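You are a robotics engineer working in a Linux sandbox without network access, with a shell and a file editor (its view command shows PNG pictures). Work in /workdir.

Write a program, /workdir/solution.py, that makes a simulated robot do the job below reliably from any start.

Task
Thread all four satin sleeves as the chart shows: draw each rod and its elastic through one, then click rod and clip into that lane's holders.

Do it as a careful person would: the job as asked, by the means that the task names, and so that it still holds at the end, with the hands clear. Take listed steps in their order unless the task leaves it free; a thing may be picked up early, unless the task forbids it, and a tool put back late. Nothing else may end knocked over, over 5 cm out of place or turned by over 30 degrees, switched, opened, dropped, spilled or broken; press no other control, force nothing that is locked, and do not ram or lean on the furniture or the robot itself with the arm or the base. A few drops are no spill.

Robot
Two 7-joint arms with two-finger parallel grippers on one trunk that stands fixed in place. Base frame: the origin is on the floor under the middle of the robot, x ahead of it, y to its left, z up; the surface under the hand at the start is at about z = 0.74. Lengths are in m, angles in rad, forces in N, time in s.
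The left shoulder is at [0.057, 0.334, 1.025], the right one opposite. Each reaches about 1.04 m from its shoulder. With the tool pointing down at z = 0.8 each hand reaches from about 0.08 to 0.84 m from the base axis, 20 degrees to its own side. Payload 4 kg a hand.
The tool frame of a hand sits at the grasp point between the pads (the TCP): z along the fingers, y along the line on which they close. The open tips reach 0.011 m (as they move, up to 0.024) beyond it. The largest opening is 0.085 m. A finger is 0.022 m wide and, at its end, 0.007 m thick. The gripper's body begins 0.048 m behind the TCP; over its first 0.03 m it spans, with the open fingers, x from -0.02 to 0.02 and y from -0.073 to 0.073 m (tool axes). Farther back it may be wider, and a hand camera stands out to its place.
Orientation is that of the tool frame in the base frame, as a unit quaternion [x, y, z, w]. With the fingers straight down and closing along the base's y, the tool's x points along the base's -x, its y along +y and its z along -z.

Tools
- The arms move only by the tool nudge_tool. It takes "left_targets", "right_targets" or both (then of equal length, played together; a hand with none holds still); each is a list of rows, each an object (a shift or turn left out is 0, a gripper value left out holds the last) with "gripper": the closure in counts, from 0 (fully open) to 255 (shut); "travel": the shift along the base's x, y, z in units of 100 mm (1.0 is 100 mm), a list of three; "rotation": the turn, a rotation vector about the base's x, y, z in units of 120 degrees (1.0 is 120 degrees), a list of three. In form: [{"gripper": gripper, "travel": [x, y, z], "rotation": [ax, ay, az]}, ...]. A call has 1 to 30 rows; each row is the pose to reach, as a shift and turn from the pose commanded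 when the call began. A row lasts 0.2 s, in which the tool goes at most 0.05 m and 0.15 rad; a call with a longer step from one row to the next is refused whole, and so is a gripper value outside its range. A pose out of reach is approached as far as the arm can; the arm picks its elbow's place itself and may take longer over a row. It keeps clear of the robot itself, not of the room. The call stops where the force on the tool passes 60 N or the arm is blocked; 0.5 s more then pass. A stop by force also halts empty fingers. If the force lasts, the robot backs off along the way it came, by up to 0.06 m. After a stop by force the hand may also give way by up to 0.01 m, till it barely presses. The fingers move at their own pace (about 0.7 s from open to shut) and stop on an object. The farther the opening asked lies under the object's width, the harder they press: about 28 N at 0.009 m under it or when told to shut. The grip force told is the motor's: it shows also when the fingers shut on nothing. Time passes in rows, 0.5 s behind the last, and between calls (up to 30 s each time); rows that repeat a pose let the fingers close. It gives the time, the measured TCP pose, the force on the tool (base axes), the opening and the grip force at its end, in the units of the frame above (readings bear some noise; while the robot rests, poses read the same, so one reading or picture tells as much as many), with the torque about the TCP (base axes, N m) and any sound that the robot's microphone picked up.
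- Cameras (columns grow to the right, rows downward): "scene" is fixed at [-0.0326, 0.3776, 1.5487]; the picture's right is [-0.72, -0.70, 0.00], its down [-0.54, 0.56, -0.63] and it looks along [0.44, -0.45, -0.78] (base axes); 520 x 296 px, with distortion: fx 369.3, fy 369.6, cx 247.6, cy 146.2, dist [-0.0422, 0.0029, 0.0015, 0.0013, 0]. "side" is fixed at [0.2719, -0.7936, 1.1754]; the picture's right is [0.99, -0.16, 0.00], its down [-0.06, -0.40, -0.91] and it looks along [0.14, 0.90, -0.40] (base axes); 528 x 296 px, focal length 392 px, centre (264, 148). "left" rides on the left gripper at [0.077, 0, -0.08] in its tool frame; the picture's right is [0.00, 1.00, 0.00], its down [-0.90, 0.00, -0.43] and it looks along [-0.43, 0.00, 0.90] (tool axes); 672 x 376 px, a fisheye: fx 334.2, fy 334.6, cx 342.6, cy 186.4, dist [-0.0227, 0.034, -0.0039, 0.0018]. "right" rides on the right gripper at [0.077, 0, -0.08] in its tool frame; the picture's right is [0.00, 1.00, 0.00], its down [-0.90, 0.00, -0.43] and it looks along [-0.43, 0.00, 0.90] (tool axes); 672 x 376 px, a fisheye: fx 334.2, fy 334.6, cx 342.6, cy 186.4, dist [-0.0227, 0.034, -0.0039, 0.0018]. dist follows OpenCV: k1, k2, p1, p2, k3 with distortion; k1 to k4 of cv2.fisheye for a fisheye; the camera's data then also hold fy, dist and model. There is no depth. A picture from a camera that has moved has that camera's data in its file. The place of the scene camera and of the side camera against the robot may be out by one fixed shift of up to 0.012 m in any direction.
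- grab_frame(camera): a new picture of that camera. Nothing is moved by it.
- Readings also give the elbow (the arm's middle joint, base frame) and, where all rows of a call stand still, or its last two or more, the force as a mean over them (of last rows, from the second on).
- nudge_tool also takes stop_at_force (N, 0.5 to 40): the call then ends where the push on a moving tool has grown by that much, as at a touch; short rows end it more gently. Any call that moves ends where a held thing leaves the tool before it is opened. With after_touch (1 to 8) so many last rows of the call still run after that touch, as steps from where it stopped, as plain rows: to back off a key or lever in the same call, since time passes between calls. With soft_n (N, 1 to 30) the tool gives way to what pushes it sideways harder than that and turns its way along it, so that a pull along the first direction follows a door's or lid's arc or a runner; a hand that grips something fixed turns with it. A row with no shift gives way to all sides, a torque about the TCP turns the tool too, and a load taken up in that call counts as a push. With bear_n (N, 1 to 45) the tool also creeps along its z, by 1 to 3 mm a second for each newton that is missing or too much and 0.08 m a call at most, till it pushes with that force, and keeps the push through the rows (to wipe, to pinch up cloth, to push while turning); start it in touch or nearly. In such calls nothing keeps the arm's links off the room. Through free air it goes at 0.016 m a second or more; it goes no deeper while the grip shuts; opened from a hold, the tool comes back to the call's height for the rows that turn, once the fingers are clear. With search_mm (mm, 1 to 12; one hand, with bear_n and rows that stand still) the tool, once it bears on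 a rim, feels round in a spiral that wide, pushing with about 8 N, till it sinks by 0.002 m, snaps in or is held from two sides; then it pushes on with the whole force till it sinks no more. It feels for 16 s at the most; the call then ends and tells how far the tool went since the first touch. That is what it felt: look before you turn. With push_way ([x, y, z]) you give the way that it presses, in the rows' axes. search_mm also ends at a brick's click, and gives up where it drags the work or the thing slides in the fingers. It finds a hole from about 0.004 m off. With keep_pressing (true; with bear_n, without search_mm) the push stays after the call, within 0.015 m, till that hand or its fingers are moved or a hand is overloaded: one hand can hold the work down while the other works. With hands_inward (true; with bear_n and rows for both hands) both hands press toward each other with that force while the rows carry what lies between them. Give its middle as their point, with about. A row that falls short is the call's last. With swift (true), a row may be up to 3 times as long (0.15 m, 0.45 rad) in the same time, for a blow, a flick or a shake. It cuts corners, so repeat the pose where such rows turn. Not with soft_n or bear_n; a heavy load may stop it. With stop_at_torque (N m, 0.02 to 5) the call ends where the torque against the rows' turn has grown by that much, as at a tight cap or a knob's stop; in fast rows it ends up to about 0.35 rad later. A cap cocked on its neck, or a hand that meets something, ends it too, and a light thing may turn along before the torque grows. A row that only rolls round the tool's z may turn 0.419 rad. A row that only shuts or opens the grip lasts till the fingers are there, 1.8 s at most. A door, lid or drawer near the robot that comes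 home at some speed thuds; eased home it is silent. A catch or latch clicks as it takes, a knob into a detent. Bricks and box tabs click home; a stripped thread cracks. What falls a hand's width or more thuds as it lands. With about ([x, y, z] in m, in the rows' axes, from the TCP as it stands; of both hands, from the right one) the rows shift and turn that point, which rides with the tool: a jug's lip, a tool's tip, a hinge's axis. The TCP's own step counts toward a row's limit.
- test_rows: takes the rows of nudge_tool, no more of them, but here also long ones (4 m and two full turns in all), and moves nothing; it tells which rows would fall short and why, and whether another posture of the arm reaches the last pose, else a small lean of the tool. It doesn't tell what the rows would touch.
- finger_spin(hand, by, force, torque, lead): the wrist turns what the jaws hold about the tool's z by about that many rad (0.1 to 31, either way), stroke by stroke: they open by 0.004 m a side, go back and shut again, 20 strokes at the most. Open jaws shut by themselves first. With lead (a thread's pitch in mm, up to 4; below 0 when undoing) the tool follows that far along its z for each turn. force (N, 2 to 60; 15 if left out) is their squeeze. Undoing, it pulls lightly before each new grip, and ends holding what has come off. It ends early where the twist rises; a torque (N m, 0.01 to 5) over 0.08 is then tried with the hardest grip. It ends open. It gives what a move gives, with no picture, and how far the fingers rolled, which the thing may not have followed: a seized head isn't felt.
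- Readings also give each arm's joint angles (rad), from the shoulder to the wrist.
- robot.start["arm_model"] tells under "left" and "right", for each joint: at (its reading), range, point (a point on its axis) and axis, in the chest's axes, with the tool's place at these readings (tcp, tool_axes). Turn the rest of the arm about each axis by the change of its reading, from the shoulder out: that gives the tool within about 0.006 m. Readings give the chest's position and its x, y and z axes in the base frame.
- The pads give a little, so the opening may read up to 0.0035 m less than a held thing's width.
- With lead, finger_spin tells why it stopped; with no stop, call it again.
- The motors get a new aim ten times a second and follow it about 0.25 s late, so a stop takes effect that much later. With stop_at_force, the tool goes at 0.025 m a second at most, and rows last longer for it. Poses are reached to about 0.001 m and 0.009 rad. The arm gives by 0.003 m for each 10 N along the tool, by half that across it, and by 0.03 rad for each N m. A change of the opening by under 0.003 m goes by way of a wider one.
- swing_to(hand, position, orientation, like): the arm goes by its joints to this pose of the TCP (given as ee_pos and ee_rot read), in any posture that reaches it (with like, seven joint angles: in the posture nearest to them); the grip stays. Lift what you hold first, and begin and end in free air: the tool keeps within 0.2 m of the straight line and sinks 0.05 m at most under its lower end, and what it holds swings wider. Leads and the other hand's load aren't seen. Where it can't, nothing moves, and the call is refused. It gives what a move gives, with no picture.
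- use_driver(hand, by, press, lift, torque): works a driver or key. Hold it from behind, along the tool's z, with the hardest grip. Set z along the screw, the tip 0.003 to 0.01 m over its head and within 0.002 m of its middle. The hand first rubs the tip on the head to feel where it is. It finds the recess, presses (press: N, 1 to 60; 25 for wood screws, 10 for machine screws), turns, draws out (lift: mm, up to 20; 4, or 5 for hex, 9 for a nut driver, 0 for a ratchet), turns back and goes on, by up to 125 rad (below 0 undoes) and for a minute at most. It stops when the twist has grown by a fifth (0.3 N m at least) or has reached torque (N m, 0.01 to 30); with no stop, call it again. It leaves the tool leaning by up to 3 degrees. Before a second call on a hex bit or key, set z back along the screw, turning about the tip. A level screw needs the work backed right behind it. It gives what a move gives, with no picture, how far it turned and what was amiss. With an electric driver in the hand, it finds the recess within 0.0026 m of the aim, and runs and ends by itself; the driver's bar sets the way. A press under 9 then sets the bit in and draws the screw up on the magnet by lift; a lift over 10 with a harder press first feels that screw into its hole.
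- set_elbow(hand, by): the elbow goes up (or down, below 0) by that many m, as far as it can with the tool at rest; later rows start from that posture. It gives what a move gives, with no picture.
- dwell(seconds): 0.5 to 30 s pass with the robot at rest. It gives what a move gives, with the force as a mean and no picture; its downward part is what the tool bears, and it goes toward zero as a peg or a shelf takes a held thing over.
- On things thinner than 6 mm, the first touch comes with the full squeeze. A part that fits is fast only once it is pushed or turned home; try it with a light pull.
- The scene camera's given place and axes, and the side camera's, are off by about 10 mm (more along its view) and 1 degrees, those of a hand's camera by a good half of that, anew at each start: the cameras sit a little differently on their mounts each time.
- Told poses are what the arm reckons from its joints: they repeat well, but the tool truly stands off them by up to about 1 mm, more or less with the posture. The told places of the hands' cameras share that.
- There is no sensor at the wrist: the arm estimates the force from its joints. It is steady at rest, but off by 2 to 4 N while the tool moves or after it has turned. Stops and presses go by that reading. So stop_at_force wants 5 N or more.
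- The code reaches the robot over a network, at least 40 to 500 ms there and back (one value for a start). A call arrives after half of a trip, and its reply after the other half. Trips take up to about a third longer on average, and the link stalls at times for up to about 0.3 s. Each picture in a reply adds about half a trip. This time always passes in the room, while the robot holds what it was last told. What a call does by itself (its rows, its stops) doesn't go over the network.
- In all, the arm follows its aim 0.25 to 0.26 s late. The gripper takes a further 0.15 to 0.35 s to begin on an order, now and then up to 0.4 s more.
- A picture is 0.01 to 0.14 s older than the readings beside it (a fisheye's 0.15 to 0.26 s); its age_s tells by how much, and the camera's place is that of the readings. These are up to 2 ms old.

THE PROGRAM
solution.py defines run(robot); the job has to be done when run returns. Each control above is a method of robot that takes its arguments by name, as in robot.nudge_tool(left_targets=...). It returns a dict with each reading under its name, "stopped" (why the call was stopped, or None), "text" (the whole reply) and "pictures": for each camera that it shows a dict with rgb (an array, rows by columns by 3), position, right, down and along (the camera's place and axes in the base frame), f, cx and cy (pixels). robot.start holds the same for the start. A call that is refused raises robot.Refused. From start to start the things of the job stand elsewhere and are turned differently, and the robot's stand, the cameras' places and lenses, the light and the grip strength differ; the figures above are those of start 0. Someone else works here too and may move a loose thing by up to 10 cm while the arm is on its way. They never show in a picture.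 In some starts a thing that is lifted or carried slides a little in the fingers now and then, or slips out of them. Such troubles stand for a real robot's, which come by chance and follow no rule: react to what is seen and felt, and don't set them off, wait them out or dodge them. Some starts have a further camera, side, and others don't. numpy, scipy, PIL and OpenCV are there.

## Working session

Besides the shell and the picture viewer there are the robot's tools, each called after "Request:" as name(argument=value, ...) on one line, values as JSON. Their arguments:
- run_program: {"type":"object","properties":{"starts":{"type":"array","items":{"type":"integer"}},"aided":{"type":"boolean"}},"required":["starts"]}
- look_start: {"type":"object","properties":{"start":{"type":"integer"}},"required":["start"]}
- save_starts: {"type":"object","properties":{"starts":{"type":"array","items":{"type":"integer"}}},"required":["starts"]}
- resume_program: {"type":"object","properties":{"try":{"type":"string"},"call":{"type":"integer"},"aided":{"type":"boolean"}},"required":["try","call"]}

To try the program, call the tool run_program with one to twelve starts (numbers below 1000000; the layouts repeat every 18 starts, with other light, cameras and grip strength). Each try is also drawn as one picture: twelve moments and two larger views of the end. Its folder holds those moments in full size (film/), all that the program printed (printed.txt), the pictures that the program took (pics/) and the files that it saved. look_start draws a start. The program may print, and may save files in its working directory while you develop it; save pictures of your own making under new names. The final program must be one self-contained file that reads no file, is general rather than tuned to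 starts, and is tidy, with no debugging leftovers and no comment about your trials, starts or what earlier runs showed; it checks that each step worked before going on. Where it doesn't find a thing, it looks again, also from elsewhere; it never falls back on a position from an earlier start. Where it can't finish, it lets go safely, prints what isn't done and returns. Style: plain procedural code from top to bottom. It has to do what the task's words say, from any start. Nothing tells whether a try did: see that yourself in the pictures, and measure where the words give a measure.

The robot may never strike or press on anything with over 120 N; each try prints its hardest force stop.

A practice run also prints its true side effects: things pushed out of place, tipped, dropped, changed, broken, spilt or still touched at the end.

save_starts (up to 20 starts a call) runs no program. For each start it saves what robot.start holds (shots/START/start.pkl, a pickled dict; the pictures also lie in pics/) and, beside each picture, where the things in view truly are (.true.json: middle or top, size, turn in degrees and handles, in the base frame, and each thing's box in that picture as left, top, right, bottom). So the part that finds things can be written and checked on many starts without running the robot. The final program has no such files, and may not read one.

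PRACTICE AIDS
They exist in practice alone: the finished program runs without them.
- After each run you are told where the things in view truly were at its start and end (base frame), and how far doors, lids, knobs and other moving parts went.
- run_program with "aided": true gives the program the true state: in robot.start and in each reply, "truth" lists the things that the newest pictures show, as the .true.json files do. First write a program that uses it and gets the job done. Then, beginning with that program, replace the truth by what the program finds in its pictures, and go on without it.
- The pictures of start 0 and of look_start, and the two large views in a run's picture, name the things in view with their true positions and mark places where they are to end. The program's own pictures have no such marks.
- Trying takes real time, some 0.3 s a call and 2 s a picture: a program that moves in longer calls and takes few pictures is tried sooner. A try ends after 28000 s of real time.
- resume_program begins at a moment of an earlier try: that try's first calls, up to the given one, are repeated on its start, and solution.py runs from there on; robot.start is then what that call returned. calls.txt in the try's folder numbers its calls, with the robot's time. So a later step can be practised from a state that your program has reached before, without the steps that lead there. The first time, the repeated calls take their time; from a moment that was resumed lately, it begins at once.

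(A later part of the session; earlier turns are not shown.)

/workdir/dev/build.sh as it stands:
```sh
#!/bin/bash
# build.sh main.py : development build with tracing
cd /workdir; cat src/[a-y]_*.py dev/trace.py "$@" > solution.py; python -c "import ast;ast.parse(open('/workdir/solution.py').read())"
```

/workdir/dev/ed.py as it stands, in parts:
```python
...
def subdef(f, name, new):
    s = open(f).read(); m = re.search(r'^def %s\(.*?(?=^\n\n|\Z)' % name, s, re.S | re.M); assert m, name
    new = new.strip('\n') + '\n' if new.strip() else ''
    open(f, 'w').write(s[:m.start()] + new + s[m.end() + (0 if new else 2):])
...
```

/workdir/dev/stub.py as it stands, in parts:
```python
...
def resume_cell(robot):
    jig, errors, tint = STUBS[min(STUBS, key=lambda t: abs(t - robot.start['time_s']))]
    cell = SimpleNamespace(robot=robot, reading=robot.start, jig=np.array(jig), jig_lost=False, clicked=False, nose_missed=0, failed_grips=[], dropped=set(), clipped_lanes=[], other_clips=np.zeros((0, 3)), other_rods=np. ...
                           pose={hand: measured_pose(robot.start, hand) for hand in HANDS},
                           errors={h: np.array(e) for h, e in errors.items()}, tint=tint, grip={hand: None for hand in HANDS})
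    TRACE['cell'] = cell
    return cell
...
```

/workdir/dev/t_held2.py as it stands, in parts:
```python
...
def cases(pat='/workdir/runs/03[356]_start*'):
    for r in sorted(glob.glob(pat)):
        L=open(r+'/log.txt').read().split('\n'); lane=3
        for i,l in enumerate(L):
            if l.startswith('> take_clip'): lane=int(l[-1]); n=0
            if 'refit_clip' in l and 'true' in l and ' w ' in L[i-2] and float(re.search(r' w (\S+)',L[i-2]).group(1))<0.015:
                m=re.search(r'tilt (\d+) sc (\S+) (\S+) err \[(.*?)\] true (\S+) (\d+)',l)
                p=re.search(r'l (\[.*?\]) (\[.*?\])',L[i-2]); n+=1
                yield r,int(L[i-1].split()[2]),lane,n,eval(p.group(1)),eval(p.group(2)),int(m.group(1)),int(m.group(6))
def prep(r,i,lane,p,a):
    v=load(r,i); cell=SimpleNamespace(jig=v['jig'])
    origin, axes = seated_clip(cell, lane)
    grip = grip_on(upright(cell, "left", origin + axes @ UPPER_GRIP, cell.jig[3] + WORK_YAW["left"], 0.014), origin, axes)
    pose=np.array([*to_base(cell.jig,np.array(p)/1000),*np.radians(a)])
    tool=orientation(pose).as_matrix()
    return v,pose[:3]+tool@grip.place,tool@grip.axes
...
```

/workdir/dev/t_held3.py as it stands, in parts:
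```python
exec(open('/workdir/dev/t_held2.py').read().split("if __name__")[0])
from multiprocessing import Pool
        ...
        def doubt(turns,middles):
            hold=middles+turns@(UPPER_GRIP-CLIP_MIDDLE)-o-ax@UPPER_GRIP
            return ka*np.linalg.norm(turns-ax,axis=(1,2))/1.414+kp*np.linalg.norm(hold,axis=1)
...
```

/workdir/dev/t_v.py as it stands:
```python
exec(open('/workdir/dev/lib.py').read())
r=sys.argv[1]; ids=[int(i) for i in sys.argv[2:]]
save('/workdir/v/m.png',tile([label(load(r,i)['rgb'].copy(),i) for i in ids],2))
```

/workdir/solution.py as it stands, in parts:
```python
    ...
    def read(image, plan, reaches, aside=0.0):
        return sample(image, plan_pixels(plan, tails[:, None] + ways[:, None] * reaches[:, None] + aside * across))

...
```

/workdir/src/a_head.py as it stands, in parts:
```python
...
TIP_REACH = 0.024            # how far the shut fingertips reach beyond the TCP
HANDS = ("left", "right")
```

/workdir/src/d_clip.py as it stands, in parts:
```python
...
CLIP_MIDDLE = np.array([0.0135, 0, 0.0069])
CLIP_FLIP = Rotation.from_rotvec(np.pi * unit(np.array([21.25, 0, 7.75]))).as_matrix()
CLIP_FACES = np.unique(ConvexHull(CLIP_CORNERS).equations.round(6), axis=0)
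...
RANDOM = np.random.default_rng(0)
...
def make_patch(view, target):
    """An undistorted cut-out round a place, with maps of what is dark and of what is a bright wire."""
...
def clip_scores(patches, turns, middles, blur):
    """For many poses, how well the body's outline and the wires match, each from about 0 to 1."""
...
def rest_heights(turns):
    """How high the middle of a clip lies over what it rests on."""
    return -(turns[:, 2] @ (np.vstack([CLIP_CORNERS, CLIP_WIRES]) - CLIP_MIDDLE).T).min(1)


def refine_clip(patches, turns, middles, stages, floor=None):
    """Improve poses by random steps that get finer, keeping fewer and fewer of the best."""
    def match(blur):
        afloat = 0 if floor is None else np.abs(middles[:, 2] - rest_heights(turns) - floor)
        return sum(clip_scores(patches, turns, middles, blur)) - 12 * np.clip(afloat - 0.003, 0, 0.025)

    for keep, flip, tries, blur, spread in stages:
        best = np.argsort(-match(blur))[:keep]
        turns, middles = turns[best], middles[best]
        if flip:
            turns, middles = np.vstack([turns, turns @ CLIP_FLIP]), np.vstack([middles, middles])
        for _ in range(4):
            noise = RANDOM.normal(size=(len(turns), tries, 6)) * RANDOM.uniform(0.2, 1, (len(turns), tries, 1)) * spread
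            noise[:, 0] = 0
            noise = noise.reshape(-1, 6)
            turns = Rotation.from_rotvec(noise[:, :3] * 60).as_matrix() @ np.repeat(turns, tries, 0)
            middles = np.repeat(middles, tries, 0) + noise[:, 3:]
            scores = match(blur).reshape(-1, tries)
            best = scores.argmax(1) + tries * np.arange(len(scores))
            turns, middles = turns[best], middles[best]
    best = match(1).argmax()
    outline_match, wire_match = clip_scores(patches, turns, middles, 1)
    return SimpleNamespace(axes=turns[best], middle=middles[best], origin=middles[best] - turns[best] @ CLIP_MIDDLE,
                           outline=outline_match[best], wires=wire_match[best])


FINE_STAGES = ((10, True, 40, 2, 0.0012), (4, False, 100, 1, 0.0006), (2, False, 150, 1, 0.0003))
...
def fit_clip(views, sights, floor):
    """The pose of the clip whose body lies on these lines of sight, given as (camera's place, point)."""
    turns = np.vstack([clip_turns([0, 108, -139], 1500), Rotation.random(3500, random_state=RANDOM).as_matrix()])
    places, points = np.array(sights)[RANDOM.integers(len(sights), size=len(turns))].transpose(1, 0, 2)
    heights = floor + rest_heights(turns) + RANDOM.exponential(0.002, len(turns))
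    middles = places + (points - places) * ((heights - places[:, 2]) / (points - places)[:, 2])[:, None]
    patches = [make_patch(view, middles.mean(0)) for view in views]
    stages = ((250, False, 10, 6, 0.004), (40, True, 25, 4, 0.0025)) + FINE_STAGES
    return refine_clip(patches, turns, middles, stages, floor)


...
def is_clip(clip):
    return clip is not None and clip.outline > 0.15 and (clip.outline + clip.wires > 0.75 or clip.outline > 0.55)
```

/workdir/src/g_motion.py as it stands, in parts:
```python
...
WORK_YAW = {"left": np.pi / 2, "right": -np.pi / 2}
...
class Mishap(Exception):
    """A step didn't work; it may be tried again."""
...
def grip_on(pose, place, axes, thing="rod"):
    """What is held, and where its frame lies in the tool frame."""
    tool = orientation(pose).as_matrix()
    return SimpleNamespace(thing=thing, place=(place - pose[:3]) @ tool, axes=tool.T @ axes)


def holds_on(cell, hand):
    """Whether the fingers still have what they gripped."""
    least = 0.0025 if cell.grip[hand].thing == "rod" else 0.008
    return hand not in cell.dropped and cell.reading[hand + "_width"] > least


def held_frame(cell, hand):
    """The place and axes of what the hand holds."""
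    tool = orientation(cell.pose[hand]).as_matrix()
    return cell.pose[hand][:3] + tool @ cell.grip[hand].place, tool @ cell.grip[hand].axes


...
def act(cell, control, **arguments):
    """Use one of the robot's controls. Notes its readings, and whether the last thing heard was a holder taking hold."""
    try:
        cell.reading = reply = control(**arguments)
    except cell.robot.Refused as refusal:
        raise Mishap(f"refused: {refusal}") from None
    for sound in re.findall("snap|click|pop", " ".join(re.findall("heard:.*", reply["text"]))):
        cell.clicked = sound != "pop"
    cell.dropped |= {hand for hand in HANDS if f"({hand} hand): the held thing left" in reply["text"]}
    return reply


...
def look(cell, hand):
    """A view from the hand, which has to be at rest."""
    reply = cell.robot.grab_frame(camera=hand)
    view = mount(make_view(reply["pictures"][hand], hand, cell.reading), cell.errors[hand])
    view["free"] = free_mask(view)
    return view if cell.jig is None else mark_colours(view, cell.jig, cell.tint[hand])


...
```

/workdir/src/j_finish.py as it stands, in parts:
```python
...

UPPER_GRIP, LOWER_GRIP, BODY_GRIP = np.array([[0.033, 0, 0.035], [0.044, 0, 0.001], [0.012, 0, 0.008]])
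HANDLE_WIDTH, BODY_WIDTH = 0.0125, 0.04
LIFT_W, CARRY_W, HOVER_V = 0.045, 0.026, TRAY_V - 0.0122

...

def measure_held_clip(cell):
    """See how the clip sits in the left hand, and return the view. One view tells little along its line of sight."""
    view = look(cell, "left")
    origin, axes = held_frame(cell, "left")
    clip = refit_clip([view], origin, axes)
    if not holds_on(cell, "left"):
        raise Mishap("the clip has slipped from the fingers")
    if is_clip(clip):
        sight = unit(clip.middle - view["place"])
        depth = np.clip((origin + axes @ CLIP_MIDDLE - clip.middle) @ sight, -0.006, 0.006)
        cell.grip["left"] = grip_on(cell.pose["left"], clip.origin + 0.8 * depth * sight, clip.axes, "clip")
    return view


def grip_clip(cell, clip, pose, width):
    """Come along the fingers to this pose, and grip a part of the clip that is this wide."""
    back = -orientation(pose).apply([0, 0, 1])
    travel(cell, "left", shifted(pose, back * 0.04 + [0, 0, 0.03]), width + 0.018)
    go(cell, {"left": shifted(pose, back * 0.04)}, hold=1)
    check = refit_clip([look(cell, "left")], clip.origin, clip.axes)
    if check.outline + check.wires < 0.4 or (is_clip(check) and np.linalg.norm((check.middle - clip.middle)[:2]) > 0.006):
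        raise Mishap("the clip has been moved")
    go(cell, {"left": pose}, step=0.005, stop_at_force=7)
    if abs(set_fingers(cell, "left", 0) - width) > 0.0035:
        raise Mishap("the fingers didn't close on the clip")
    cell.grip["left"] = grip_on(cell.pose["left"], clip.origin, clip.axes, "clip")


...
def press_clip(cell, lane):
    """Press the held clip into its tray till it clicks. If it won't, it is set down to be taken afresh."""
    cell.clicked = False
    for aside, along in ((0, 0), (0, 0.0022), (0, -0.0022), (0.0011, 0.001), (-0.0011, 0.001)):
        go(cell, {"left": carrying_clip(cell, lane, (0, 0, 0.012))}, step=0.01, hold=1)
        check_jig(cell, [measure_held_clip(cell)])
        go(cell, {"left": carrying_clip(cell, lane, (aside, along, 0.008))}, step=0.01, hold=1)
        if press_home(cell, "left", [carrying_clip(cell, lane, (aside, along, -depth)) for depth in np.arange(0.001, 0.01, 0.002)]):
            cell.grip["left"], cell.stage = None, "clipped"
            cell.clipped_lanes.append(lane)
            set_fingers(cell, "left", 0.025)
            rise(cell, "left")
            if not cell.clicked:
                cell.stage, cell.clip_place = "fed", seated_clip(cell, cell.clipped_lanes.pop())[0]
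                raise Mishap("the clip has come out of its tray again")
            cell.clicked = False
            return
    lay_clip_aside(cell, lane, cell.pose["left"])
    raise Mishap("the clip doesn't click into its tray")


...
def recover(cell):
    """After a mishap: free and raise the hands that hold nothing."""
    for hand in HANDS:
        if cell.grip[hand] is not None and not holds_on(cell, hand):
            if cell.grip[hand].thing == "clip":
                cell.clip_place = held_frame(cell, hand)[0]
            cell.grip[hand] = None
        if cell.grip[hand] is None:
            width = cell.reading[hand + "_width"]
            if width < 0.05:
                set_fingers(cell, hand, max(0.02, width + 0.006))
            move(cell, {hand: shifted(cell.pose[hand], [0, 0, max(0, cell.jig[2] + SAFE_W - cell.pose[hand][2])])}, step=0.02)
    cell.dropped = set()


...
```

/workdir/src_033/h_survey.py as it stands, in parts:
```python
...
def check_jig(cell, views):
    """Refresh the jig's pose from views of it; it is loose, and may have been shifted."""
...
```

```bash
cd /workdir && cp -r src src_036 && python3 - <<'EOF'
import sys; sys.path.insert(0,'/workdir/dev'); from ed import *
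sub(D,'''def refine_clip(patches, turns, middles, stages, floor=None):
    """Improve poses by random steps that get finer, keeping fewer and fewer of the best."""
    def match(blur):
        afloat = 0 if floor is None else np.abs(middles[:, 2] - rest_heights(turns) - floor)
        return sum(clip_scores(patches, turns, middles, blur)) - 12 * np.clip(afloat - 0.003, 0, 0.025)
''','''def refine_clip(patches, turns, middles, stages, doubt):
    """Improve poses by random steps that get finer, keeping fewer and fewer of the best. Doubt tells how unlikely poses are."""
    def match(blur):
        return sum(clip_scores(patches, turns, middles, blur)) - doubt(turns, middles)
''')
sub(D,'''    """The pose of the clip whose body lies on these lines of sight, given as (camera's place, point)."""
''','''    """The pose of the clip whose body lies on these lines of sight, given as (camera's place, point)."""
    def afloat(turns, middles):
        return 12 * np.clip(np.abs(middles[:, 2] - rest_heights(turns) - floor) - 0.003, 0, 0.025)

''')
sub(D,"return refine_clip(patches, turns, middles, stages, floor)","return refine_clip(patches, turns, middles, stages, afloat)")
subdef(D,'refit_clip','''
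def refit_clip(view, origin, axes):
    """The pose of a clip that is about where it is expected. What one view leaves open stays as expected."""
    def astray(turns, middles):
        shifts = middles + turns @ (UPPER_GRIP - CLIP_MIDDLE) - origin - axes @ UPPER_GRIP
        return 0.35 * np.linalg.norm(turns - axes, axis=(1, 2)) + 30 * np.linalg.norm(shifts, axis=1)

    middle = origin + axes @ CLIP_MIDDLE
    noise = RANDOM.normal(size=(600, 6)) * RANDOM.uniform(0, 1, (600, 1)) * 0.004
    turns = Rotation.from_rotvec(noise[:, :3] * 60).as_matrix() @ axes
    stages = ((20, False, 30, 4, 0.002), (8, False, 60, 2, 0.0012)) + FINE_STAGES[1:]
    return refine_clip([make_patch(view, middle)], turns, middle + noise[:, 3:], stages, astray)
''')
sub(J,'''UPPER_GRIP, LOWER_GRIP, BODY_GRIP = np.array([[0.033, 0, 0.035], [0.044, 0, 0.001], [0.012, 0, 0.008]])
HANDLE_WIDTH, BODY_WIDTH = 0.0125, 0.04
''','''HANDLE_DEPTH = 0.0165        # how far beyond the TCP a handle is held: well out on the pads
''')
sub(D,'''CLIP_FLIP = ''','''UPPER_GRIP, LOWER_GRIP, BODY_GRIP = np.array([[0.033, 0, 0.035], [0.044, 0, 0.001], [0.012, 0, 0.008]])
HANDLE_WIDTH, BODY_WIDTH = 0.0125, 0.04
CLIP_FLIP = ''')
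subdef(J,'measure_held_clip','''
def measure_held_clip(cell):
    """See how the clip sits in the left hand, and return the view."""
    view = look(cell, "left")
    clip = refit_clip(view, *held_frame(cell, "left"))
    if not holds_on(cell, "left"):
        raise Mishap("the clip has slipped from the fingers")
    if is_clip(clip):
        cell.grip["left"] = grip_on(cell.pose["left"], clip.origin, clip.axes, "clip")
    return view
''')
sub(J,'refit_clip([look(cell, "left")], clip.origin','refit_clip(look(cell, "left"), clip.origin')
sub(J,'origin + axes @ UPPER_GRIP, cell.jig[3] + WORK_YAW["left"], 0.014), origin, axes)','origin + axes @ UPPER_GRIP, cell.jig[3] + WORK_YAW["left"], HANDLE_DEPTH), origin, axes)')
sub(J,'UPPER_GRIP, cell.jig[3] + WORK_YAW["left"], 0.014)\n','UPPER_GRIP, cell.jig[3] + WORK_YAW["left"], HANDLE_DEPTH)\n')
sub(J,'''        check_jig(cell, [measure_held_clip(cell)])
''','''        check_jig(cell, [measure_held_clip(cell)])
        if not 0.0115 < (cell.grip["left"].place + cell.grip["left"].axes @ UPPER_GRIP)[2] < TIP_REACH + 0.002:
            break
''')
# lost flag lives in the grip
sub(G,'return SimpleNamespace(thing=thing, place','return SimpleNamespace(thing=thing, lost=False, place')
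sub(G,'return hand not in cell.dropped and','return not cell.grip[hand].lost and')
sub(G,'''    cell.dropped |= {hand for hand in HANDS if f"({hand} hand): the held thing left" in reply["text"]}
''','''    for hand, grip in cell.grip.items():
        if grip is not None and f"({hand} hand): the held thing left" in reply["text"]:
            grip.lost = True
''')
sub(J,"    cell.dropped = set()\n","")
sub(J," dropped=set(),","")
EOF
grep -n "dropped" src/*.py dev/x_fault.py dev/stub.py; cat dev/x_fault.py; grep -h "held thing left" runs/036_start*/log.txt | cut -c1-330 | head
```

```text
dev/x_fault.py:9:    set_fingers(cell, hand, 0.04); cell.dropped.add(hand)
dev/stub.py:16:    cell = SimpleNamespace(robot=robot, reading=robot.start, jig=np.array(jig), jig_lost=False, clicked=False, nose_missed=0, failed_grips=[], dropped=set(), clipped_lanes=[], other_clips=np.zeros((0, 3)), other_rods=np.zeros((0, 3)), rod_drawn=False, rod_laid=False, stage='loose',


# ---- development: injected faults, to exercise the recovery
DONE = set()
def once(key):
    if key in DONE: return False
    DONE.add(key); say('> FAULT', key); return True
def fumble(cell, hand):
    set_fingers(cell, hand, 0.04); cell.dropped.add(hand)
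    move(cell, {hand: shifted(cell.pose[hand], [0, 0, 0.004])}, hold=5)
    raise Mishap('injected')
def variant(cell): return int(round(cell.robot.start['left_ee_pos'][0] * 10000)) % 2
_draw, _lay, _nose, _in = draw_through, lay_rod, take_nose, push_rod_in
def draw_through(cell, lane):
    u = LANE_U[lane]
    if MODE(cell) == 'a' and lane == 3 and once('rod in tube'):
        lift_elastic(cell, lane); cell.rod_drawn = True
        go(cell, {"left": carrying_clip(cell, lane, (0, 0.05, 0.06)), "right": rod_pose(cell, "right", (u, -0.015, TUBE_W))}, step=0.005)
        fumble(cell, 'right')
    _draw(cell, lane)
    if MODE(cell) == 'a' and lane == 2 and once('rod beside'):
        go(cell, {'right': shifted(cell.pose['right'], [-0.018, 0.005, 0])}); fumble(cell, 'right')
    if lane == 0 and once('clip'):
        go(cell, {'left': shifted(cell.pose['left'], [0, 0.005, 0.01])}); fumble(cell, 'left')
    if MODE(cell) == 'b' and lane == 1 and once('clip1'):
        go(cell, {'left': shifted(cell.pose['left'], [-0.02, 0.0, 0.03])}); fumble(cell, 'left')
def lay_rod(cell, lane):
    if MODE(cell) == 'a' and lane == 1 and once('rod late'):
        go(cell, {'right': shifted(cell.pose['right'], [0.016, 0.005, 0])}); fumble(cell, 'right')
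    _lay(cell, lane)
def push_rod_in(cell, lane):
    if MODE(cell) == 'b' and lane == 3 and once('insertion'):
        u = LANE_U[lane]
        travel(cell, "left", rod_pose(cell, "left", (u, 0.205, 0.09)), step=0.025)
        go(cell, {"left": rod_pose(cell, "left", (u, 0.205, TUBE_W))}, step=0.01)
        go(cell, {"left": rod_pose(cell, "left", (u, 0.145, TUBE_W))}, step=0.005)
        cell.stage = 'fed'; fumble(cell, 'left')
    if MODE(cell) == 'b' and lane == 2 and once('carry'):
        travel(cell, "left", rod_pose(cell, "left", (LANE_U[lane], 0.205, 0.12)), step=0.025); fumble(cell, 'left')
    _in(cell, lane)
def MODE(cell): return 'a' if int(round(cell.robot.start['left_ee_pos'][0] * 10000)) in A_STARTS else 'b'
A_STARTS = [4407, 5005]
   . 612.8 l [-127.2, 168.8, 110.3] [90.0, 0.0, -0.0] F [0.2, -0.7, -0.3] w 0.0 e 0.34 stopped in row 1 (left hand): the held thing left the tool; the commanded pose is now the measured one 
PRINT red lane: stopped in row 1 (left hand): the held thing left the tool; the commanded pose is now the measured one
   . 614.9 l [47.5, 244.4, 94.8] [95.0, 1.0, 0.0] F [0.4, -2.0, -0.1] w 0.0 e 0.38 stopped in row 6 (left hand): the held thing left the tool; the commanded pose is now the measured one 
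PRINT yellow lane: stopped in row 6 (left hand): the held thing left the tool; the commanded pose is now the measured one
```

```bash
cd /workdir && for s in 107 109; do grep -B14 -m1 "clip has slipped" runs/036_start$s/log.txt | cut -c1-200; echo; done; python3 dev/t_v.py runs/036_start107 20 21
```

```text
   . 162.3 l [51.6, 251.5, 109.9] [90.0, 0.0, 0.0] F [0.7, -0.4, 1.4] w 0.0852 e 0.39  
   . view 18 left
   . 164.4 l [131.5, 250.9, 109.6] [90.0, 0.0, 0.0] F [1.3, 0.6, 0.8] w 0.0852 e 0.4  
   . view 19 left
  = fit_clip clip [90.9, 225.8, 2.1] yaw -96 tilt 0 sc 0.56 0.87 err [-0.6, 1.1, -1.4] true -97.0 1
   . 167.3 l [85.0, 259.9, 120.4] [84.0, -1.0, -9.0] F [2.6, 1.5, 0.2] w 0.0299 e 0.4  
   . 168.5 l [84.9, 259.6, 90.0] [84.0, -1.0, -9.0] F [1.3, 0.7, 1.9] w 0.0299 e 0.39  
   . view 20 left
  = refit_clip clip [91.5, 226.7, 1.0] yaw -96 tilt 1 sc 0.69 0.80 err [0.2, 1.6, -1.9] true -97.0 1
   . 171.6 l [91.8, 259.5, 50.8] [84.0, -1.0, -9.0] F [-1.3, -0.6, 0.8] w 0.0299 e 0.37  
   . 173.4 l [91.7, 259.6, 50.7] [84.0, -1.0, -9.0] F [-0.9, -0.9, 1.1] w 0.0124 e 0.37  
   . 175.3 l [91.8, 259.3, 94.2] [84.0, -1.0, -9.0] F [-1.6, -0.3, -2.0] w 0.0 e 0.39  
   . view 21 left
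  = refit_clip clip [88.8, 239.4, 32.4] yaw -103 tilt 35 sc 0.22 0.57 err [1.3, -23.9, 39.0] true -76.0 4
PRINT white lane: the clip has slipped from the fingers

   . 170.0 l [53.5, 250.9, 110.6] [90.0, 0.0, 0.0] F [-0.4, 1.8, -2.2] w 0.0848 e 0.39  
   . view 18 left
   . 172.0 l [133.2, 250.9, 109.6] [90.0, 0.0, 0.0] F [-2.4, 1.7, -2.3] w 0.0848 e 0.38  
   . view 19 left
  = fit_clip clip [87.9, 234.4, 0.9] yaw -100 tilt 5 sc 0.51 1.00 err [-1.1, -0.8, 1.8] true -100.0 5
   . 175.2 l [83.0, 260.4, 122.7] [80.0, 4.0, -10.0] F [-0.8, 0.2, -1.7] w 0.0308 e 0.37  
   . 176.4 l [82.9, 260.1, 91.7] [80.0, 4.0, -10.0] F [-0.2, 0.7, -1.4] w 0.0308 e 0.37  
   . view 20 left
  = refit_clip clip [88.5, 235.1, 0.3] yaw -99 tilt 5 sc 0.58 0.93 err [-1.0, -0.0, 1.1] true -100.0 5
   . 179.7 l [90.2, 262.6, 52.9] [80.0, 4.0, -10.0] F [-1.1, 0.9, 0.4] w 0.0308 e 0.36  
   . 181.6 l [90.0, 263.6, 52.8] [80.0, 4.0, -10.0] F [-0.3, 1.3, 0.8] w 0.0124 e 0.36  
   . 183.8 l [89.8, 263.4, 96.9] [80.0, 4.0, -10.0] F [-1.1, 0.6, -2.4] w 0.0 e 0.37  
   . view 21 left
  = refit_clip clip [87.3, 242.8, 31.3] yaw -100 tilt 20 sc 0.34 0.51 err [-8.1, -24.1, 37.2] true -97.0 6
PRINT white lane: the clip has slipped from the fingers
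```

View /workdir/v/m.png

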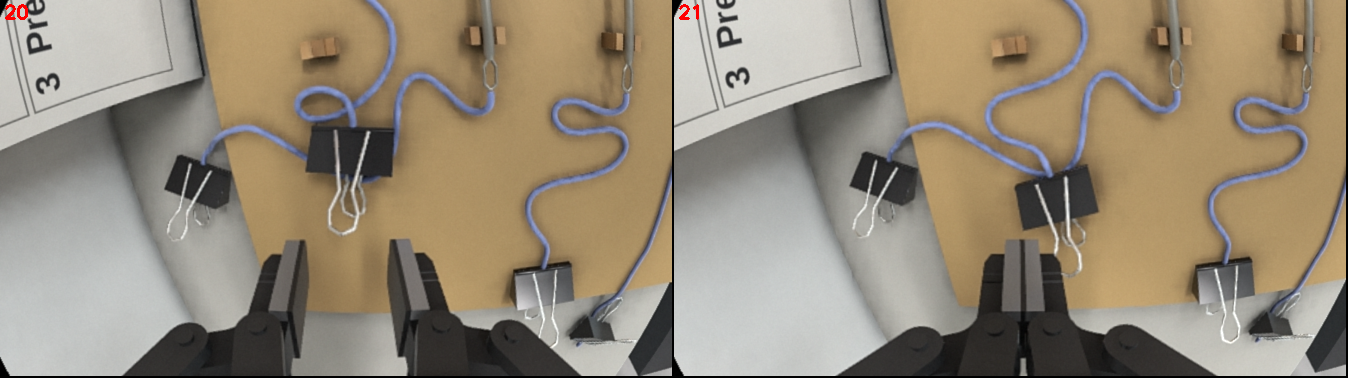

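```bash
cd /workdir && sed -i 's/set_fingers(cell, hand, 0.04); cell.dropped.add(hand)/set_fingers(cell, hand, 0.04); cell.grip[hand].lost = True/' dev/x_fault.py && dev/build.sh dev/x_fault.py && python3 -c "import ast;ast.parse(open('solution.py').read())"
```

```text
(no output)
```

Request:
run_program(starts=[0,7,13,14], aided=true)

```text
start 0: the program ran to its end; ended at 390 s after 240 calls; force stops 0; side effects: cord rod is still touched; cord clip is still touched; picture: runs/037_start0/film.png
truly, at the start (base frame, m): elastic cord middle [0.305, 0.106, 0.755]; stop clip middle [0.298, 0.175, 0.771], turned -90.0 degrees; jig rod middle [0.292, -0.011, 0.766], turned -90.0 degrees; elastic cord middle [0.361, 0.16, 0.753]; stop clip middle [0.412, 0.257, 0.759], turned -169.0 degrees; jig rod middle [0.368, -0.011, 0.766], turned -90.0 degrees; elastic cord middle [0.361, 0.141, 0.757]; stop clip middle [0.295, 0.238, 0.765], turned -129.0 degrees; jig rod middle [0.444, -0.009, 0.767], turned -90.0 degrees; elastic cord middle [0.581, 0.102, 0.754]; stop clip middle [0.605, 0.121, 0.766], turned -1.0 degrees; jig rod middle [0.52, -0.011, 0.766], turned -90.0 degrees; threading jig middle [0.419, -0.146, 0.773], turned -90.0 degrees; threading chart middle [0.647, -0.13, 0.886], turned -90.0 degrees
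truly, at the end (base frame, m): elastic cord middle [0.326, 0.09, 0.755]; stop clip middle [0.318, 0.164, 0.771], turned -82.0 degrees; jig rod middle [0.303, -0.031, 0.766], turned -94.0 degrees; elastic cord middle [0.375, 0.148, 0.753]; stop clip middle [0.413, 0.26, 0.759], turned -159.0 degrees; jig rod middle [0.379, -0.035, 0.766], turned -94.0 degrees; elastic cord middle [0.388, 0.133, 0.756]; stop clip middle [0.306, 0.246, 0.759], turned -76.0 degrees; jig rod middle [0.455, -0.038, 0.766], turned -94.0 degrees; elastic cord middle [0.493, -0.051, 0.835]; stop clip middle [0.461, 0.117, 0.916], turned -71.0 degrees; jig rod middle [0.521, -0.276, 0.788], turned -89.0 degrees; threading jig middle [0.42, -0.174, 0.773], turned -94.0 degrees; threading chart middle [0.65, -0.131, 0.886], turned -91.0 degrees
white lane: injected
white lane: stopped in row 15 (left hand): the force on the tool changed by as much as was asked; the commanded pose now lies on the row's line, as far along as the tool got
white lane: the clip has slipped from the fingers
white lane: stopped in row 16 (left hand): the force on the tool changed by as much as was asked; the commanded pose now lies on the row's line, as far along as the tool got
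white lane: stopped in row 8 (left hand): the held thing left the tool; the commanded pose is now the measured one
white lane: the clip isn't to be seen
white lane: the clip isn't to be seen
white lane: the clip isn't to be seen
white lane: the clip isn't to be seen
white lane: the clip isn't to be seen
white lane: the clip isn't to be seen
white lane: the clip isn't to be seen
stopping: stopped in row 10 (right hand): the held thing left the tool; the commanded pose is now the measured one
not done: the white lane
not done: the blue lane
not done: the yellow lane
not done: the red lane

start 7: the program ran to its end; ended at 452 s after 246 calls; force stops 0; side effects: none; picture: runs/037_start7/film.png
truly, at the start (base frame, m): elastic cord middle [0.252, 0.124, 0.754]; stop clip middle [0.241, 0.245, 0.759], turned -101.0 degrees; jig rod middle [0.247, -0.024, 0.766], turned -91.0 degrees; elastic cord middle [0.359, 0.132, 0.753]; stop clip middle [0.404, 0.207, 0.77], turned 101.0 degrees; jig rod middle [0.323, -0.025, 0.766], turned -91.0 degrees; elastic cord middle [0.458, 0.076, 0.755]; stop clip middle [0.572, 0.099, 0.764], turned -150.0 degrees; jig rod middle [0.399, -0.026, 0.766], turned -91.0 degrees; elastic cord middle [0.521, 0.144, 0.752]; stop clip middle [0.51, 0.205, 0.77], turned 38.0 degrees; jig rod middle [0.475, -0.027, 0.766], turned -91.0 degrees; threading chart middle [0.597, -0.18, 0.886], turned -90.0 degrees; threading jig middle [0.373, -0.161, 0.773], turned -91.0 degrees
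truly, at the end (base frame, m): elastic cord middle [0.252, 0.124, 0.754]; stop clip middle [0.241, 0.245, 0.759], turned -101.0 degrees; elastic cord middle [0.357, 0.133, 0.753]; stop clip middle [0.395, 0.207, 0.77], turned 92.0 degrees; jig rod middle [0.323, -0.025, 0.766], turned -91.0 degrees; elastic cord middle [0.458, 0.076, 0.755]; stop clip middle [0.572, 0.099, 0.764], turned -150.0 degrees; jig rod middle [0.399, -0.026, 0.766], turned -91.0 degrees; elastic cord middle [0.473, -0.23, 0.773]; stop clip middle [0.437, -0.114, 0.776], turned -26.0 degrees; jig rod middle [0.471, -0.422, 0.763], turned -91.0 degrees; threading jig middle [0.373, -0.161, 0.773], turned -91.0 degrees; threading chart middle [0.597, -0.18, 0.886], turned -90.0 degrees
white lane: injected
white lane: stopped in row 16 (left hand): the force on the tool changed by as much as was asked; the commanded pose now lies on the row's line, as far along as the tool got
white lane: the clip has slipped from the fingers
white lane: stopped in row 16 (left hand): the held thing left the tool; the commanded pose is now the measured one
white lane: stopped in row 6 (left hand): the force on the tool changed by as much as was asked; the commanded pose now lies on the row's line, as far along as the tool got
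white lane: stopped in row 7 (left hand): the force on the tool changed by as much as was asked; the commanded pose now lies on the row's line, as far along as the tool got
white lane: stopped in row 6 (left hand): the force on the tool changed by as much as was asked; the commanded pose now lies on the row's line, as far along as the tool got
white lane: stopped in row 6 (left hand): the force on the tool changed by as much as was asked; the commanded pose now lies on the row's line, as far along as the tool got
white lane: stopped in row 5 (left hand): the force on the tool changed by as much as was asked; the commanded pose now lies on the row's line, as far along as the tool got
white lane: stopped in row 6 (left hand): the force on the tool changed by as much as was asked; the commanded pose now lies on the row's line, as far along as the tool got
white lane: stopped in row 6 (left hand): the force on the tool changed by as much as was asked; the commanded pose now lies on the row's line, as far along as the tool got
white lane: stopped in row 5 (left hand): the force on the tool changed by as much as was asked; the commanded pose now lies on the row's line, as far along as the tool got
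not done: the white lane
not done: the blue lane
not done: the yellow lane
not done: the red lane

start 13: the program ran to its end; ended at 984 s after 592 calls; force stops 0; side effects: none; picture: runs/037_start13/film.png
truly, at the start (base frame, m): elastic cord middle [0.274, 0.224, 0.752]; stop clip middle [0.267, 0.304, 0.761], turned 25.0 degrees; jig rod middle [0.25, 0.046, 0.766], turned -90.0 degrees; elastic cord middle [0.339, 0.163, 0.755]; stop clip middle [0.332, 0.232, 0.771], turned -90.0 degrees; jig rod middle [0.326, 0.046, 0.766], turned -90.0 degrees; elastic cord middle [0.493, 0.179, 0.753]; stop clip middle [0.561, 0.21, 0.768], turned -5.0 degrees; jig rod middle [0.402, 0.047, 0.766], turned -90.0 degrees; elastic cord middle [0.461, 0.228, 0.753]; stop clip middle [0.394, 0.322, 0.759], turned -10.0 degrees; jig rod middle [0.478, 0.047, 0.766], turned -90.0 degrees; threading chart middle [0.597, -0.08, 0.886], turned -90.0 degrees; threading jig middle [0.378, -0.089, 0.773], turned -90.0 degrees
truly, at the end (base frame, m): elastic cord middle [0.259, -0.09, 0.772]; stop clip middle [0.289, 0.002, 0.778], turned -91.0 degrees; jig rod middle [0.251, -0.264, 0.771], turned -90.0 degrees; elastic cord middle [0.338, -0.087, 0.773]; stop clip middle [0.364, 0.002, 0.778], turned -90.0 degrees; jig rod middle [0.327, -0.264, 0.771], turned -90.0 degrees; elastic cord middle [0.412, -0.087, 0.772]; stop clip middle [0.44, 0.002, 0.778], turned -90.0 degrees; jig rod middle [0.403, -0.263, 0.771], turned -90.0 degrees; elastic cord middle [0.49, -0.086, 0.772]; stop clip middle [0.516, 0.002, 0.778], turned -90.0 degrees; jig rod middle [0.479, -0.263, 0.771], turned -90.0 degrees; threading jig middle [0.378, -0.089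, 0.773], turned -90.0 degrees; threading chart middle [0.597, -0.08, 0.886], turned -90.0 degrees
white lane: stopped in row 1 (left hand): the held thing left the tool; the commanded pose is now the measured one
white lane: the fingers met something beside the rod
white lane: injected
white lane: the rod's nose isn't to be seen
blue lane: injected
yellow lane: injected
red lane: injected

start 14: the program ran to its end; ended at 998 s after 571 calls; force stops 0; side effects: none; picture: runs/037_start14/film.png
truly, at the start (base frame, m): elastic cord middle [0.449, 0.319, 0.742]; stop clip middle [0.499, 0.269, 0.759], turned 162.0 degrees; jig rod middle [0.435, 0.471, 0.742], turned 101.0 degrees; elastic cord middle [0.586, 0.257, 0.754]; stop clip middle [0.594, 0.252, 0.765], turned -92.0 degrees; jig rod middle [0.554, 0.413, 0.742], turned 101.0 degrees; elastic cord middle [0.43, 0.135, 0.755]; stop clip middle [0.368, 0.215, 0.771], turned -102.0 degrees; jig rod middle [0.454, 0.005, 0.766], turned -90.0 degrees; elastic cord middle [0.543, 0.122, 0.755]; stop clip middle [0.536, 0.191, 0.771], turned -90.0 degrees; jig rod middle [0.53, 0.005, 0.766], turned -90.0 degrees; threading chart middle [0.652, -0.181, 0.886], turned -90.0 degrees; threading jig middle [0.43, -0.13, 0.773], turned -90.0 degrees
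truly, at the end (base frame, m): elastic cord middle [0.467, -0.133, 0.772]; stop clip middle [0.492, -0.039, 0.778], turned -90.0 degrees; jig rod middle [0.454, -0.305, 0.771], turned -90.0 degrees; elastic cord middle [0.392, -0.131, 0.77]; stop clip middle [0.448, -0.077, 0.768], turned 158.0 degrees; jig rod middle [0.378, -0.306, 0.77], turned -89.0 degrees; elastic cord middle [0.467, 0.064, 0.76]; stop clip middle [0.498, 0.109, 0.766], turned -106.0 degrees; jig rod middle [0.439, 0.0, 0.762], turned -71.0 degrees; elastic cord middle [0.542, -0.129, 0.773]; stop clip middle [0.568, -0.039, 0.778], turned -90.0 degrees; jig rod middle [0.53, -0.305, 0.771], turned -90.0 degrees; threading jig middle [0.43, -0.13, 0.773], turned -90.0 degrees; threading chart middle [0.652, -0.181, 0.886], turned -90.0 degrees
white lane: injected
white lane: the rod's nose isn't to be seen
blue lane: injected
yellow lane: injected
yellow lane: stopped in row 6 (left hand): the force on the tool changed by as much as was asked; the commanded pose now lies on the row's line, as far along as the tool got
yellow lane: stopped in row 7 (left hand): the force on the tool changed by as much as was asked; the commanded pose now lies on the row's line, as far along as the tool got
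yellow lane: the clip has been moved
yellow lane: the clip has been moved
yellow lane: the clip has been moved
yellow lane: the clip has been moved
yellow lane: the clip has been moved
yellow lane: the clip has been moved
yellow lane: the clip has been moved
yellow lane: the clip has been moved
yellow lane: the clip has been moved
not done: the yellow lane
not done: the red lane
```

```bash
cd /workdir; sed -n '/FAULT/,$p' runs/037_start0/log.txt | grep -v "\. view\|fit_jig" | head -75 | cut -c1-150
```

```text
> FAULT rod in tube
   . 150.2 l [101.3, 251.6, 267.4] [90.0, 0.0, 0.0] F [0.8, -1.7, 0.7] w 0.0124 e 0.42  
   . 159.2 l [138.5, 149.0, 117.1] [90.0, -1.0, -7.0] F [0.3, -1.6, 2.3] w 0.0124 e 0.34  
   . 159.2 r [100.3, -152.1, 51.3] [-90.0, 0.0, 0.0] F [0.3, -0.6, -1.3] w 0.0053 e -0.2  
   . 161.2 r [100.5, -151.4, 51.3] [-90.0, 0.0, 0.0] F [1.1, 0.3, -0.1] w 0.0399 e -0.2  
   . 163.1 r [100.8, -151.4, 55.2] [-90.0, 0.0, 0.0] F [1.3, -0.2, -0.8] w 0.0399 e -0.2  
PRINT white lane: injected
> recover
   . 164.7 r [100.8, -151.5, 55.2] [-90.0, 0.0, 0.0] F [1.2, 0.5, -0.6] w 0.046 e -0.2  
   . 166.1 r [100.5, -151.9, 110.8] [-90.0, 0.0, 0.0] F [0.6, 0.5, 0.6] w 0.046 e -0.2  
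> take_nose 3
   . 167.6 r [140.9, -124.9, 110.2] [-90.0, 0.0, 0.0] F [1.5, 0.1, -0.4] w 0.0848 e -0.19  
   . 169.7 r [55.7, -124.6, 110.6] [-90.0, 0.0, 0.0] F [0.7, 0.5, -1.2] w 0.0848 e -0.19  
   . 171.7 r [20.2, -179.2, 130.4] [-90.0, 0.0, 0.0] F [0.8, -0.2, -1.1] w 0.0848 e -0.21  
   . 173.8 r [149.5, -179.8, 129.9] [-90.0, 0.0, -1.0] F [0.1, 1.3, -0.4] w 0.0848 e -0.21  
  = find_drawn_rod None
  = find_nose rod [107.8, 75.3, 30.0]>[98.8, -74.4, 30.0] 1.08 0.00 err [2.5, 93.2, 5.1] yaw -3.5
> grip_rod 0.1296
   . 177.6 r [99.2, -53.6, 115.0] [-93.0, 0.0, 0.0] F [1.3, 0.4, 0.1] w 0.0195 e -0.15  
   . 178.8 r [99.5, -53.3, 80.7] [-93.0, 0.0, 0.0] F [0.6, 0.9, 0.0] w 0.0195 e -0.15  
   . 182.0 r [99.7, -53.7, 45.5] [-93.0, 0.0, 0.0] F [1.0, 0.4, 0.1] w 0.0195 e -0.14  
   . 183.7 r [99.7, -53.8, 45.8] [-93.0, 0.0, 0.0] F [1.5, -0.4, 0.5] w 0.0048 e -0.14  
> draw_through 3
   . 184.7 r [100.8, -54.1, 49.7] [-90.0, 0.0, 0.0] F [0.5, 0.0, 1.1] w 0.0048 e -0.14  
   . 193.2 l [104.4, 229.5, 246.6] [90.0, -0.0, -1.0] F [-1.3, -3.0, -3.2] w 0.0124 e 0.41 stopped in row 15 (left hand): the force on the tool change
PRINT white lane: stopped in row 15 (left hand): the force on the tool changed by as much as was asked; the commanded pose now lies on the row's line,
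> recover
> draw_through 3
   . 194.2 r [100.6, -49.5, 51.2] [-90.0, 0.0, 0.0] F [1.1, 3.3, 0.5] w 0.0048 e -0.14  
   . 195.9 l [100.9, 242.1, 264.6] [90.0, 0.0, 0.0] F [0.0, -6.7, -6.1] w 0.0124 e 0.41  
   . 205.1 l [137.2, 155.8, 111.8] [90.0, -1.0, -7.0] F [-3.4, -5.4, -3.7] w 0.0124 e 0.35  
   . 205.1 r [100.3, -212.6, 50.4] [-90.0, 0.0, 0.0] F [1.1, 9.4, 0.2] w 0.0048 e -0.25  
   . 208.9 l [138.3, 99.9, 79.4] [90.0, -1.0, -7.0] F [0.8, -3.4, 0.6] w 0.0124 e 0.3  
   . 208.9 r [100.3, -225.3, 50.3] [-90.0, 0.0, 0.0] F [0.4, 2.9, -0.1] w 0.0048 e -0.25  
> press_clip 3
   . 210.0 l [138.9, 99.8, 72.0] [90.0, -1.0, -7.0] F [-1.0, -3.5, 2.7] w 0.012 e 0.3  
  = refit_clip clip [136.4, 62.1, 24.4] yaw -94 tilt 8 sc 0.59 0.58 err [0.6, 2.6, -0.5] true -88.0 15
   . 211.9 l [139.0, 98.0, 64.1] [93.0, 7.0, -8.0] F [1.3, -1.2, -0.5] w 0.0027 e 0.26  
   . 213.9 l [139.1, 98.0, 55.5] [93.0, 7.0, -8.0] F [-2.2, 0.4, 1.2] w 0.0027 e 0.26  
   . 215.2 l [138.9, 97.9, 54.0] [93.0, 7.0, -8.0] F [-2.0, 0.3, 2.4] w 0.0027 e 0.26  
   . 216.6 l [139.1, 98.3, 51.7] [93.0, 7.0, -8.0] F [-0.1, -0.6, 3.0] w 0.0023 e 0.26  
   . 218.0 l [139.1, 98.3, 50.4] [93.0, 7.0, -8.0] F [0.5, 3.9, 0.8] w 0.0023 e 0.26  
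   . 219.4 l [139.3, 98.7, 48.3] [93.0, 7.0, -8.0] F [-0.4, -2.2, 2.2] w 0.0023 e 0.26  
   . 220.9 l [139.4, 97.6, 68.3] [93.0, 7.0, -8.0] F [-1.1, -0.4, -1.5] w 0.0023 e 0.26  
  = refit_clip clip [135.2, 70.6, 16.2] yaw -92 tilt 8 sc 0.05 0.03 err [10.2, 20.9, -11.7] true -72.0 83
PRINT white lane: the clip has slipped from the fingers
> recover
   . 223.2 l [139.4, 97.7, 68.1] [93.0, 7.0, -8.0] F [-0.9, -1.2, -1.4] w 0.0199 e 0.26  
   . 224.6 l [139.2, 97.6, 111.0] [93.0, 7.0, -8.0] F [0.0, -0.3, -1.1] w 0.0199 e 0.27  
> take_clip 3
   . 226.5 l [100.8, 77.6, 111.3] [90.0, 0.0, 0.0] F [-1.6, 0.2, 0.1] w 0.0853 e 0.29  
   . 228.2 l [151.8, 77.1, 110.1] [90.0, 0.0, -6.0] F [-3.0, 0.1, 0.0] w 0.0853 e 0.29  
  = fit_clip clip [97.0, 40.5, 14.4] yaw -68 tilt 38 sc 0.47 0.86 err [-0.5, 1.0, 1.3] true -67.0 39
> push_clip_over
   . 232.5 l [112.8, 63.7, 108.6] [24.0, 0.0, 0.0] F [-0.2, -0.2, -2.6] w 0.0 e 0.31  
   . 235.2 l [112.6, 63.8, 58.4] [24.0, 0.0, 0.0] F [-0.5, -1.1, -0.2] w 0.0 e 0.3  
   . 237.7 l [78.0, 48.5, 58.6] [24.0, 0.0, 0.0] F [0.2, 1.3, -0.7] w 0.0 e 0.29  
   . 239.0 l [78.4, 48.6, 110.9] [24.0, 0.0, 0.0] F [-1.3, 1.4, -1.5] w 0.0 e 0.3  
   . 241.8 l [34.9, 56.7, 111.2] [90.0, 0.0, 0.0] F [-0.3, 0.0, 2.5] w 0.0853 e 0.28  
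   . 243.8 l [114.3, 57.1, 110.7] [90.0, 0.0, 0.0] F [-1.4, -1.9, 2.0] w 0.0853 e 0.27  
  = fit_clip clip [97.1, 42.2, 12.0] yaw -62 tilt 11 sc 0.33 0.87 err [-1.2, 2.5, -0.4] true -63.0 12
   . 247.1 l [88.3, 82.8, 131.4] [118.0, -4.0, 0.0] F [1.8, -2.1, 2.7] w 0.0304 e 0.3  
   . 248.3 l [88.3, 83.1, 101.1] [118.0, -4.0, 0.0] F [-0.5, -1.1, 2.8] w 0.0304 e 0.3  
  = refit_clip clip [96.3, 41.2, 12.4] yaw -63 tilt 12 sc 0.30 0.93 err [-1.3, 2.0, -0.4] true -63.0 12
   . 251.1 l [88.0, 79.2, 61.3] [118.0, -4.0, 0.0] F [1.6, -0.3, -1.2] w 0.0304 e 0.29  
   . 253.3 l [88.1, 79.2, 61.8] [118.0, -4.0, 0.0] F [0.5, -0.1, -1.4] w 0.0124 e 0.29  
   . 255.0 l [88.1, 80.1, 94.3] [118.0, -4.0, 0.0] F [1.2, 0.7, -2.7] w 0.0124 e 0.3  
  = refit_clip clip [96.1, 45.5, 41.0] yaw -61 tilt 13 sc 0.64 0.67 err [-0.8, 0.8, 0.7] true -61.0 13
> draw_through 3
   . 256.5 r [100.0, -227.7, 50.5] [-90.0, 0.0, 0.0] F [-0.7, -1.9, -0.7] w 0.0048 e -0.25  
   . 260.4 l [117.5, 130.0, 104.2] [97.0, -7.0, -6.0] F [-1.9, -5.1, -0.2] w 0.0124 e 0.35 stopped in row 16 (left hand): the force on the tool change
   . 260.4 r [101.1, -221.3, 50.3] [-90.0, 1.0, 0.0] F [2.0, 5.3, 0.9] w 0.0048 e -0.25 stopped in row 16 (left hand): the force on the tool changed b
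PRINT white lane: stopped in row 16 (left hand): the force on the tool changed by as much as was asked; the commanded pose now lies on the row's line,
> recover
> draw_through 3
```

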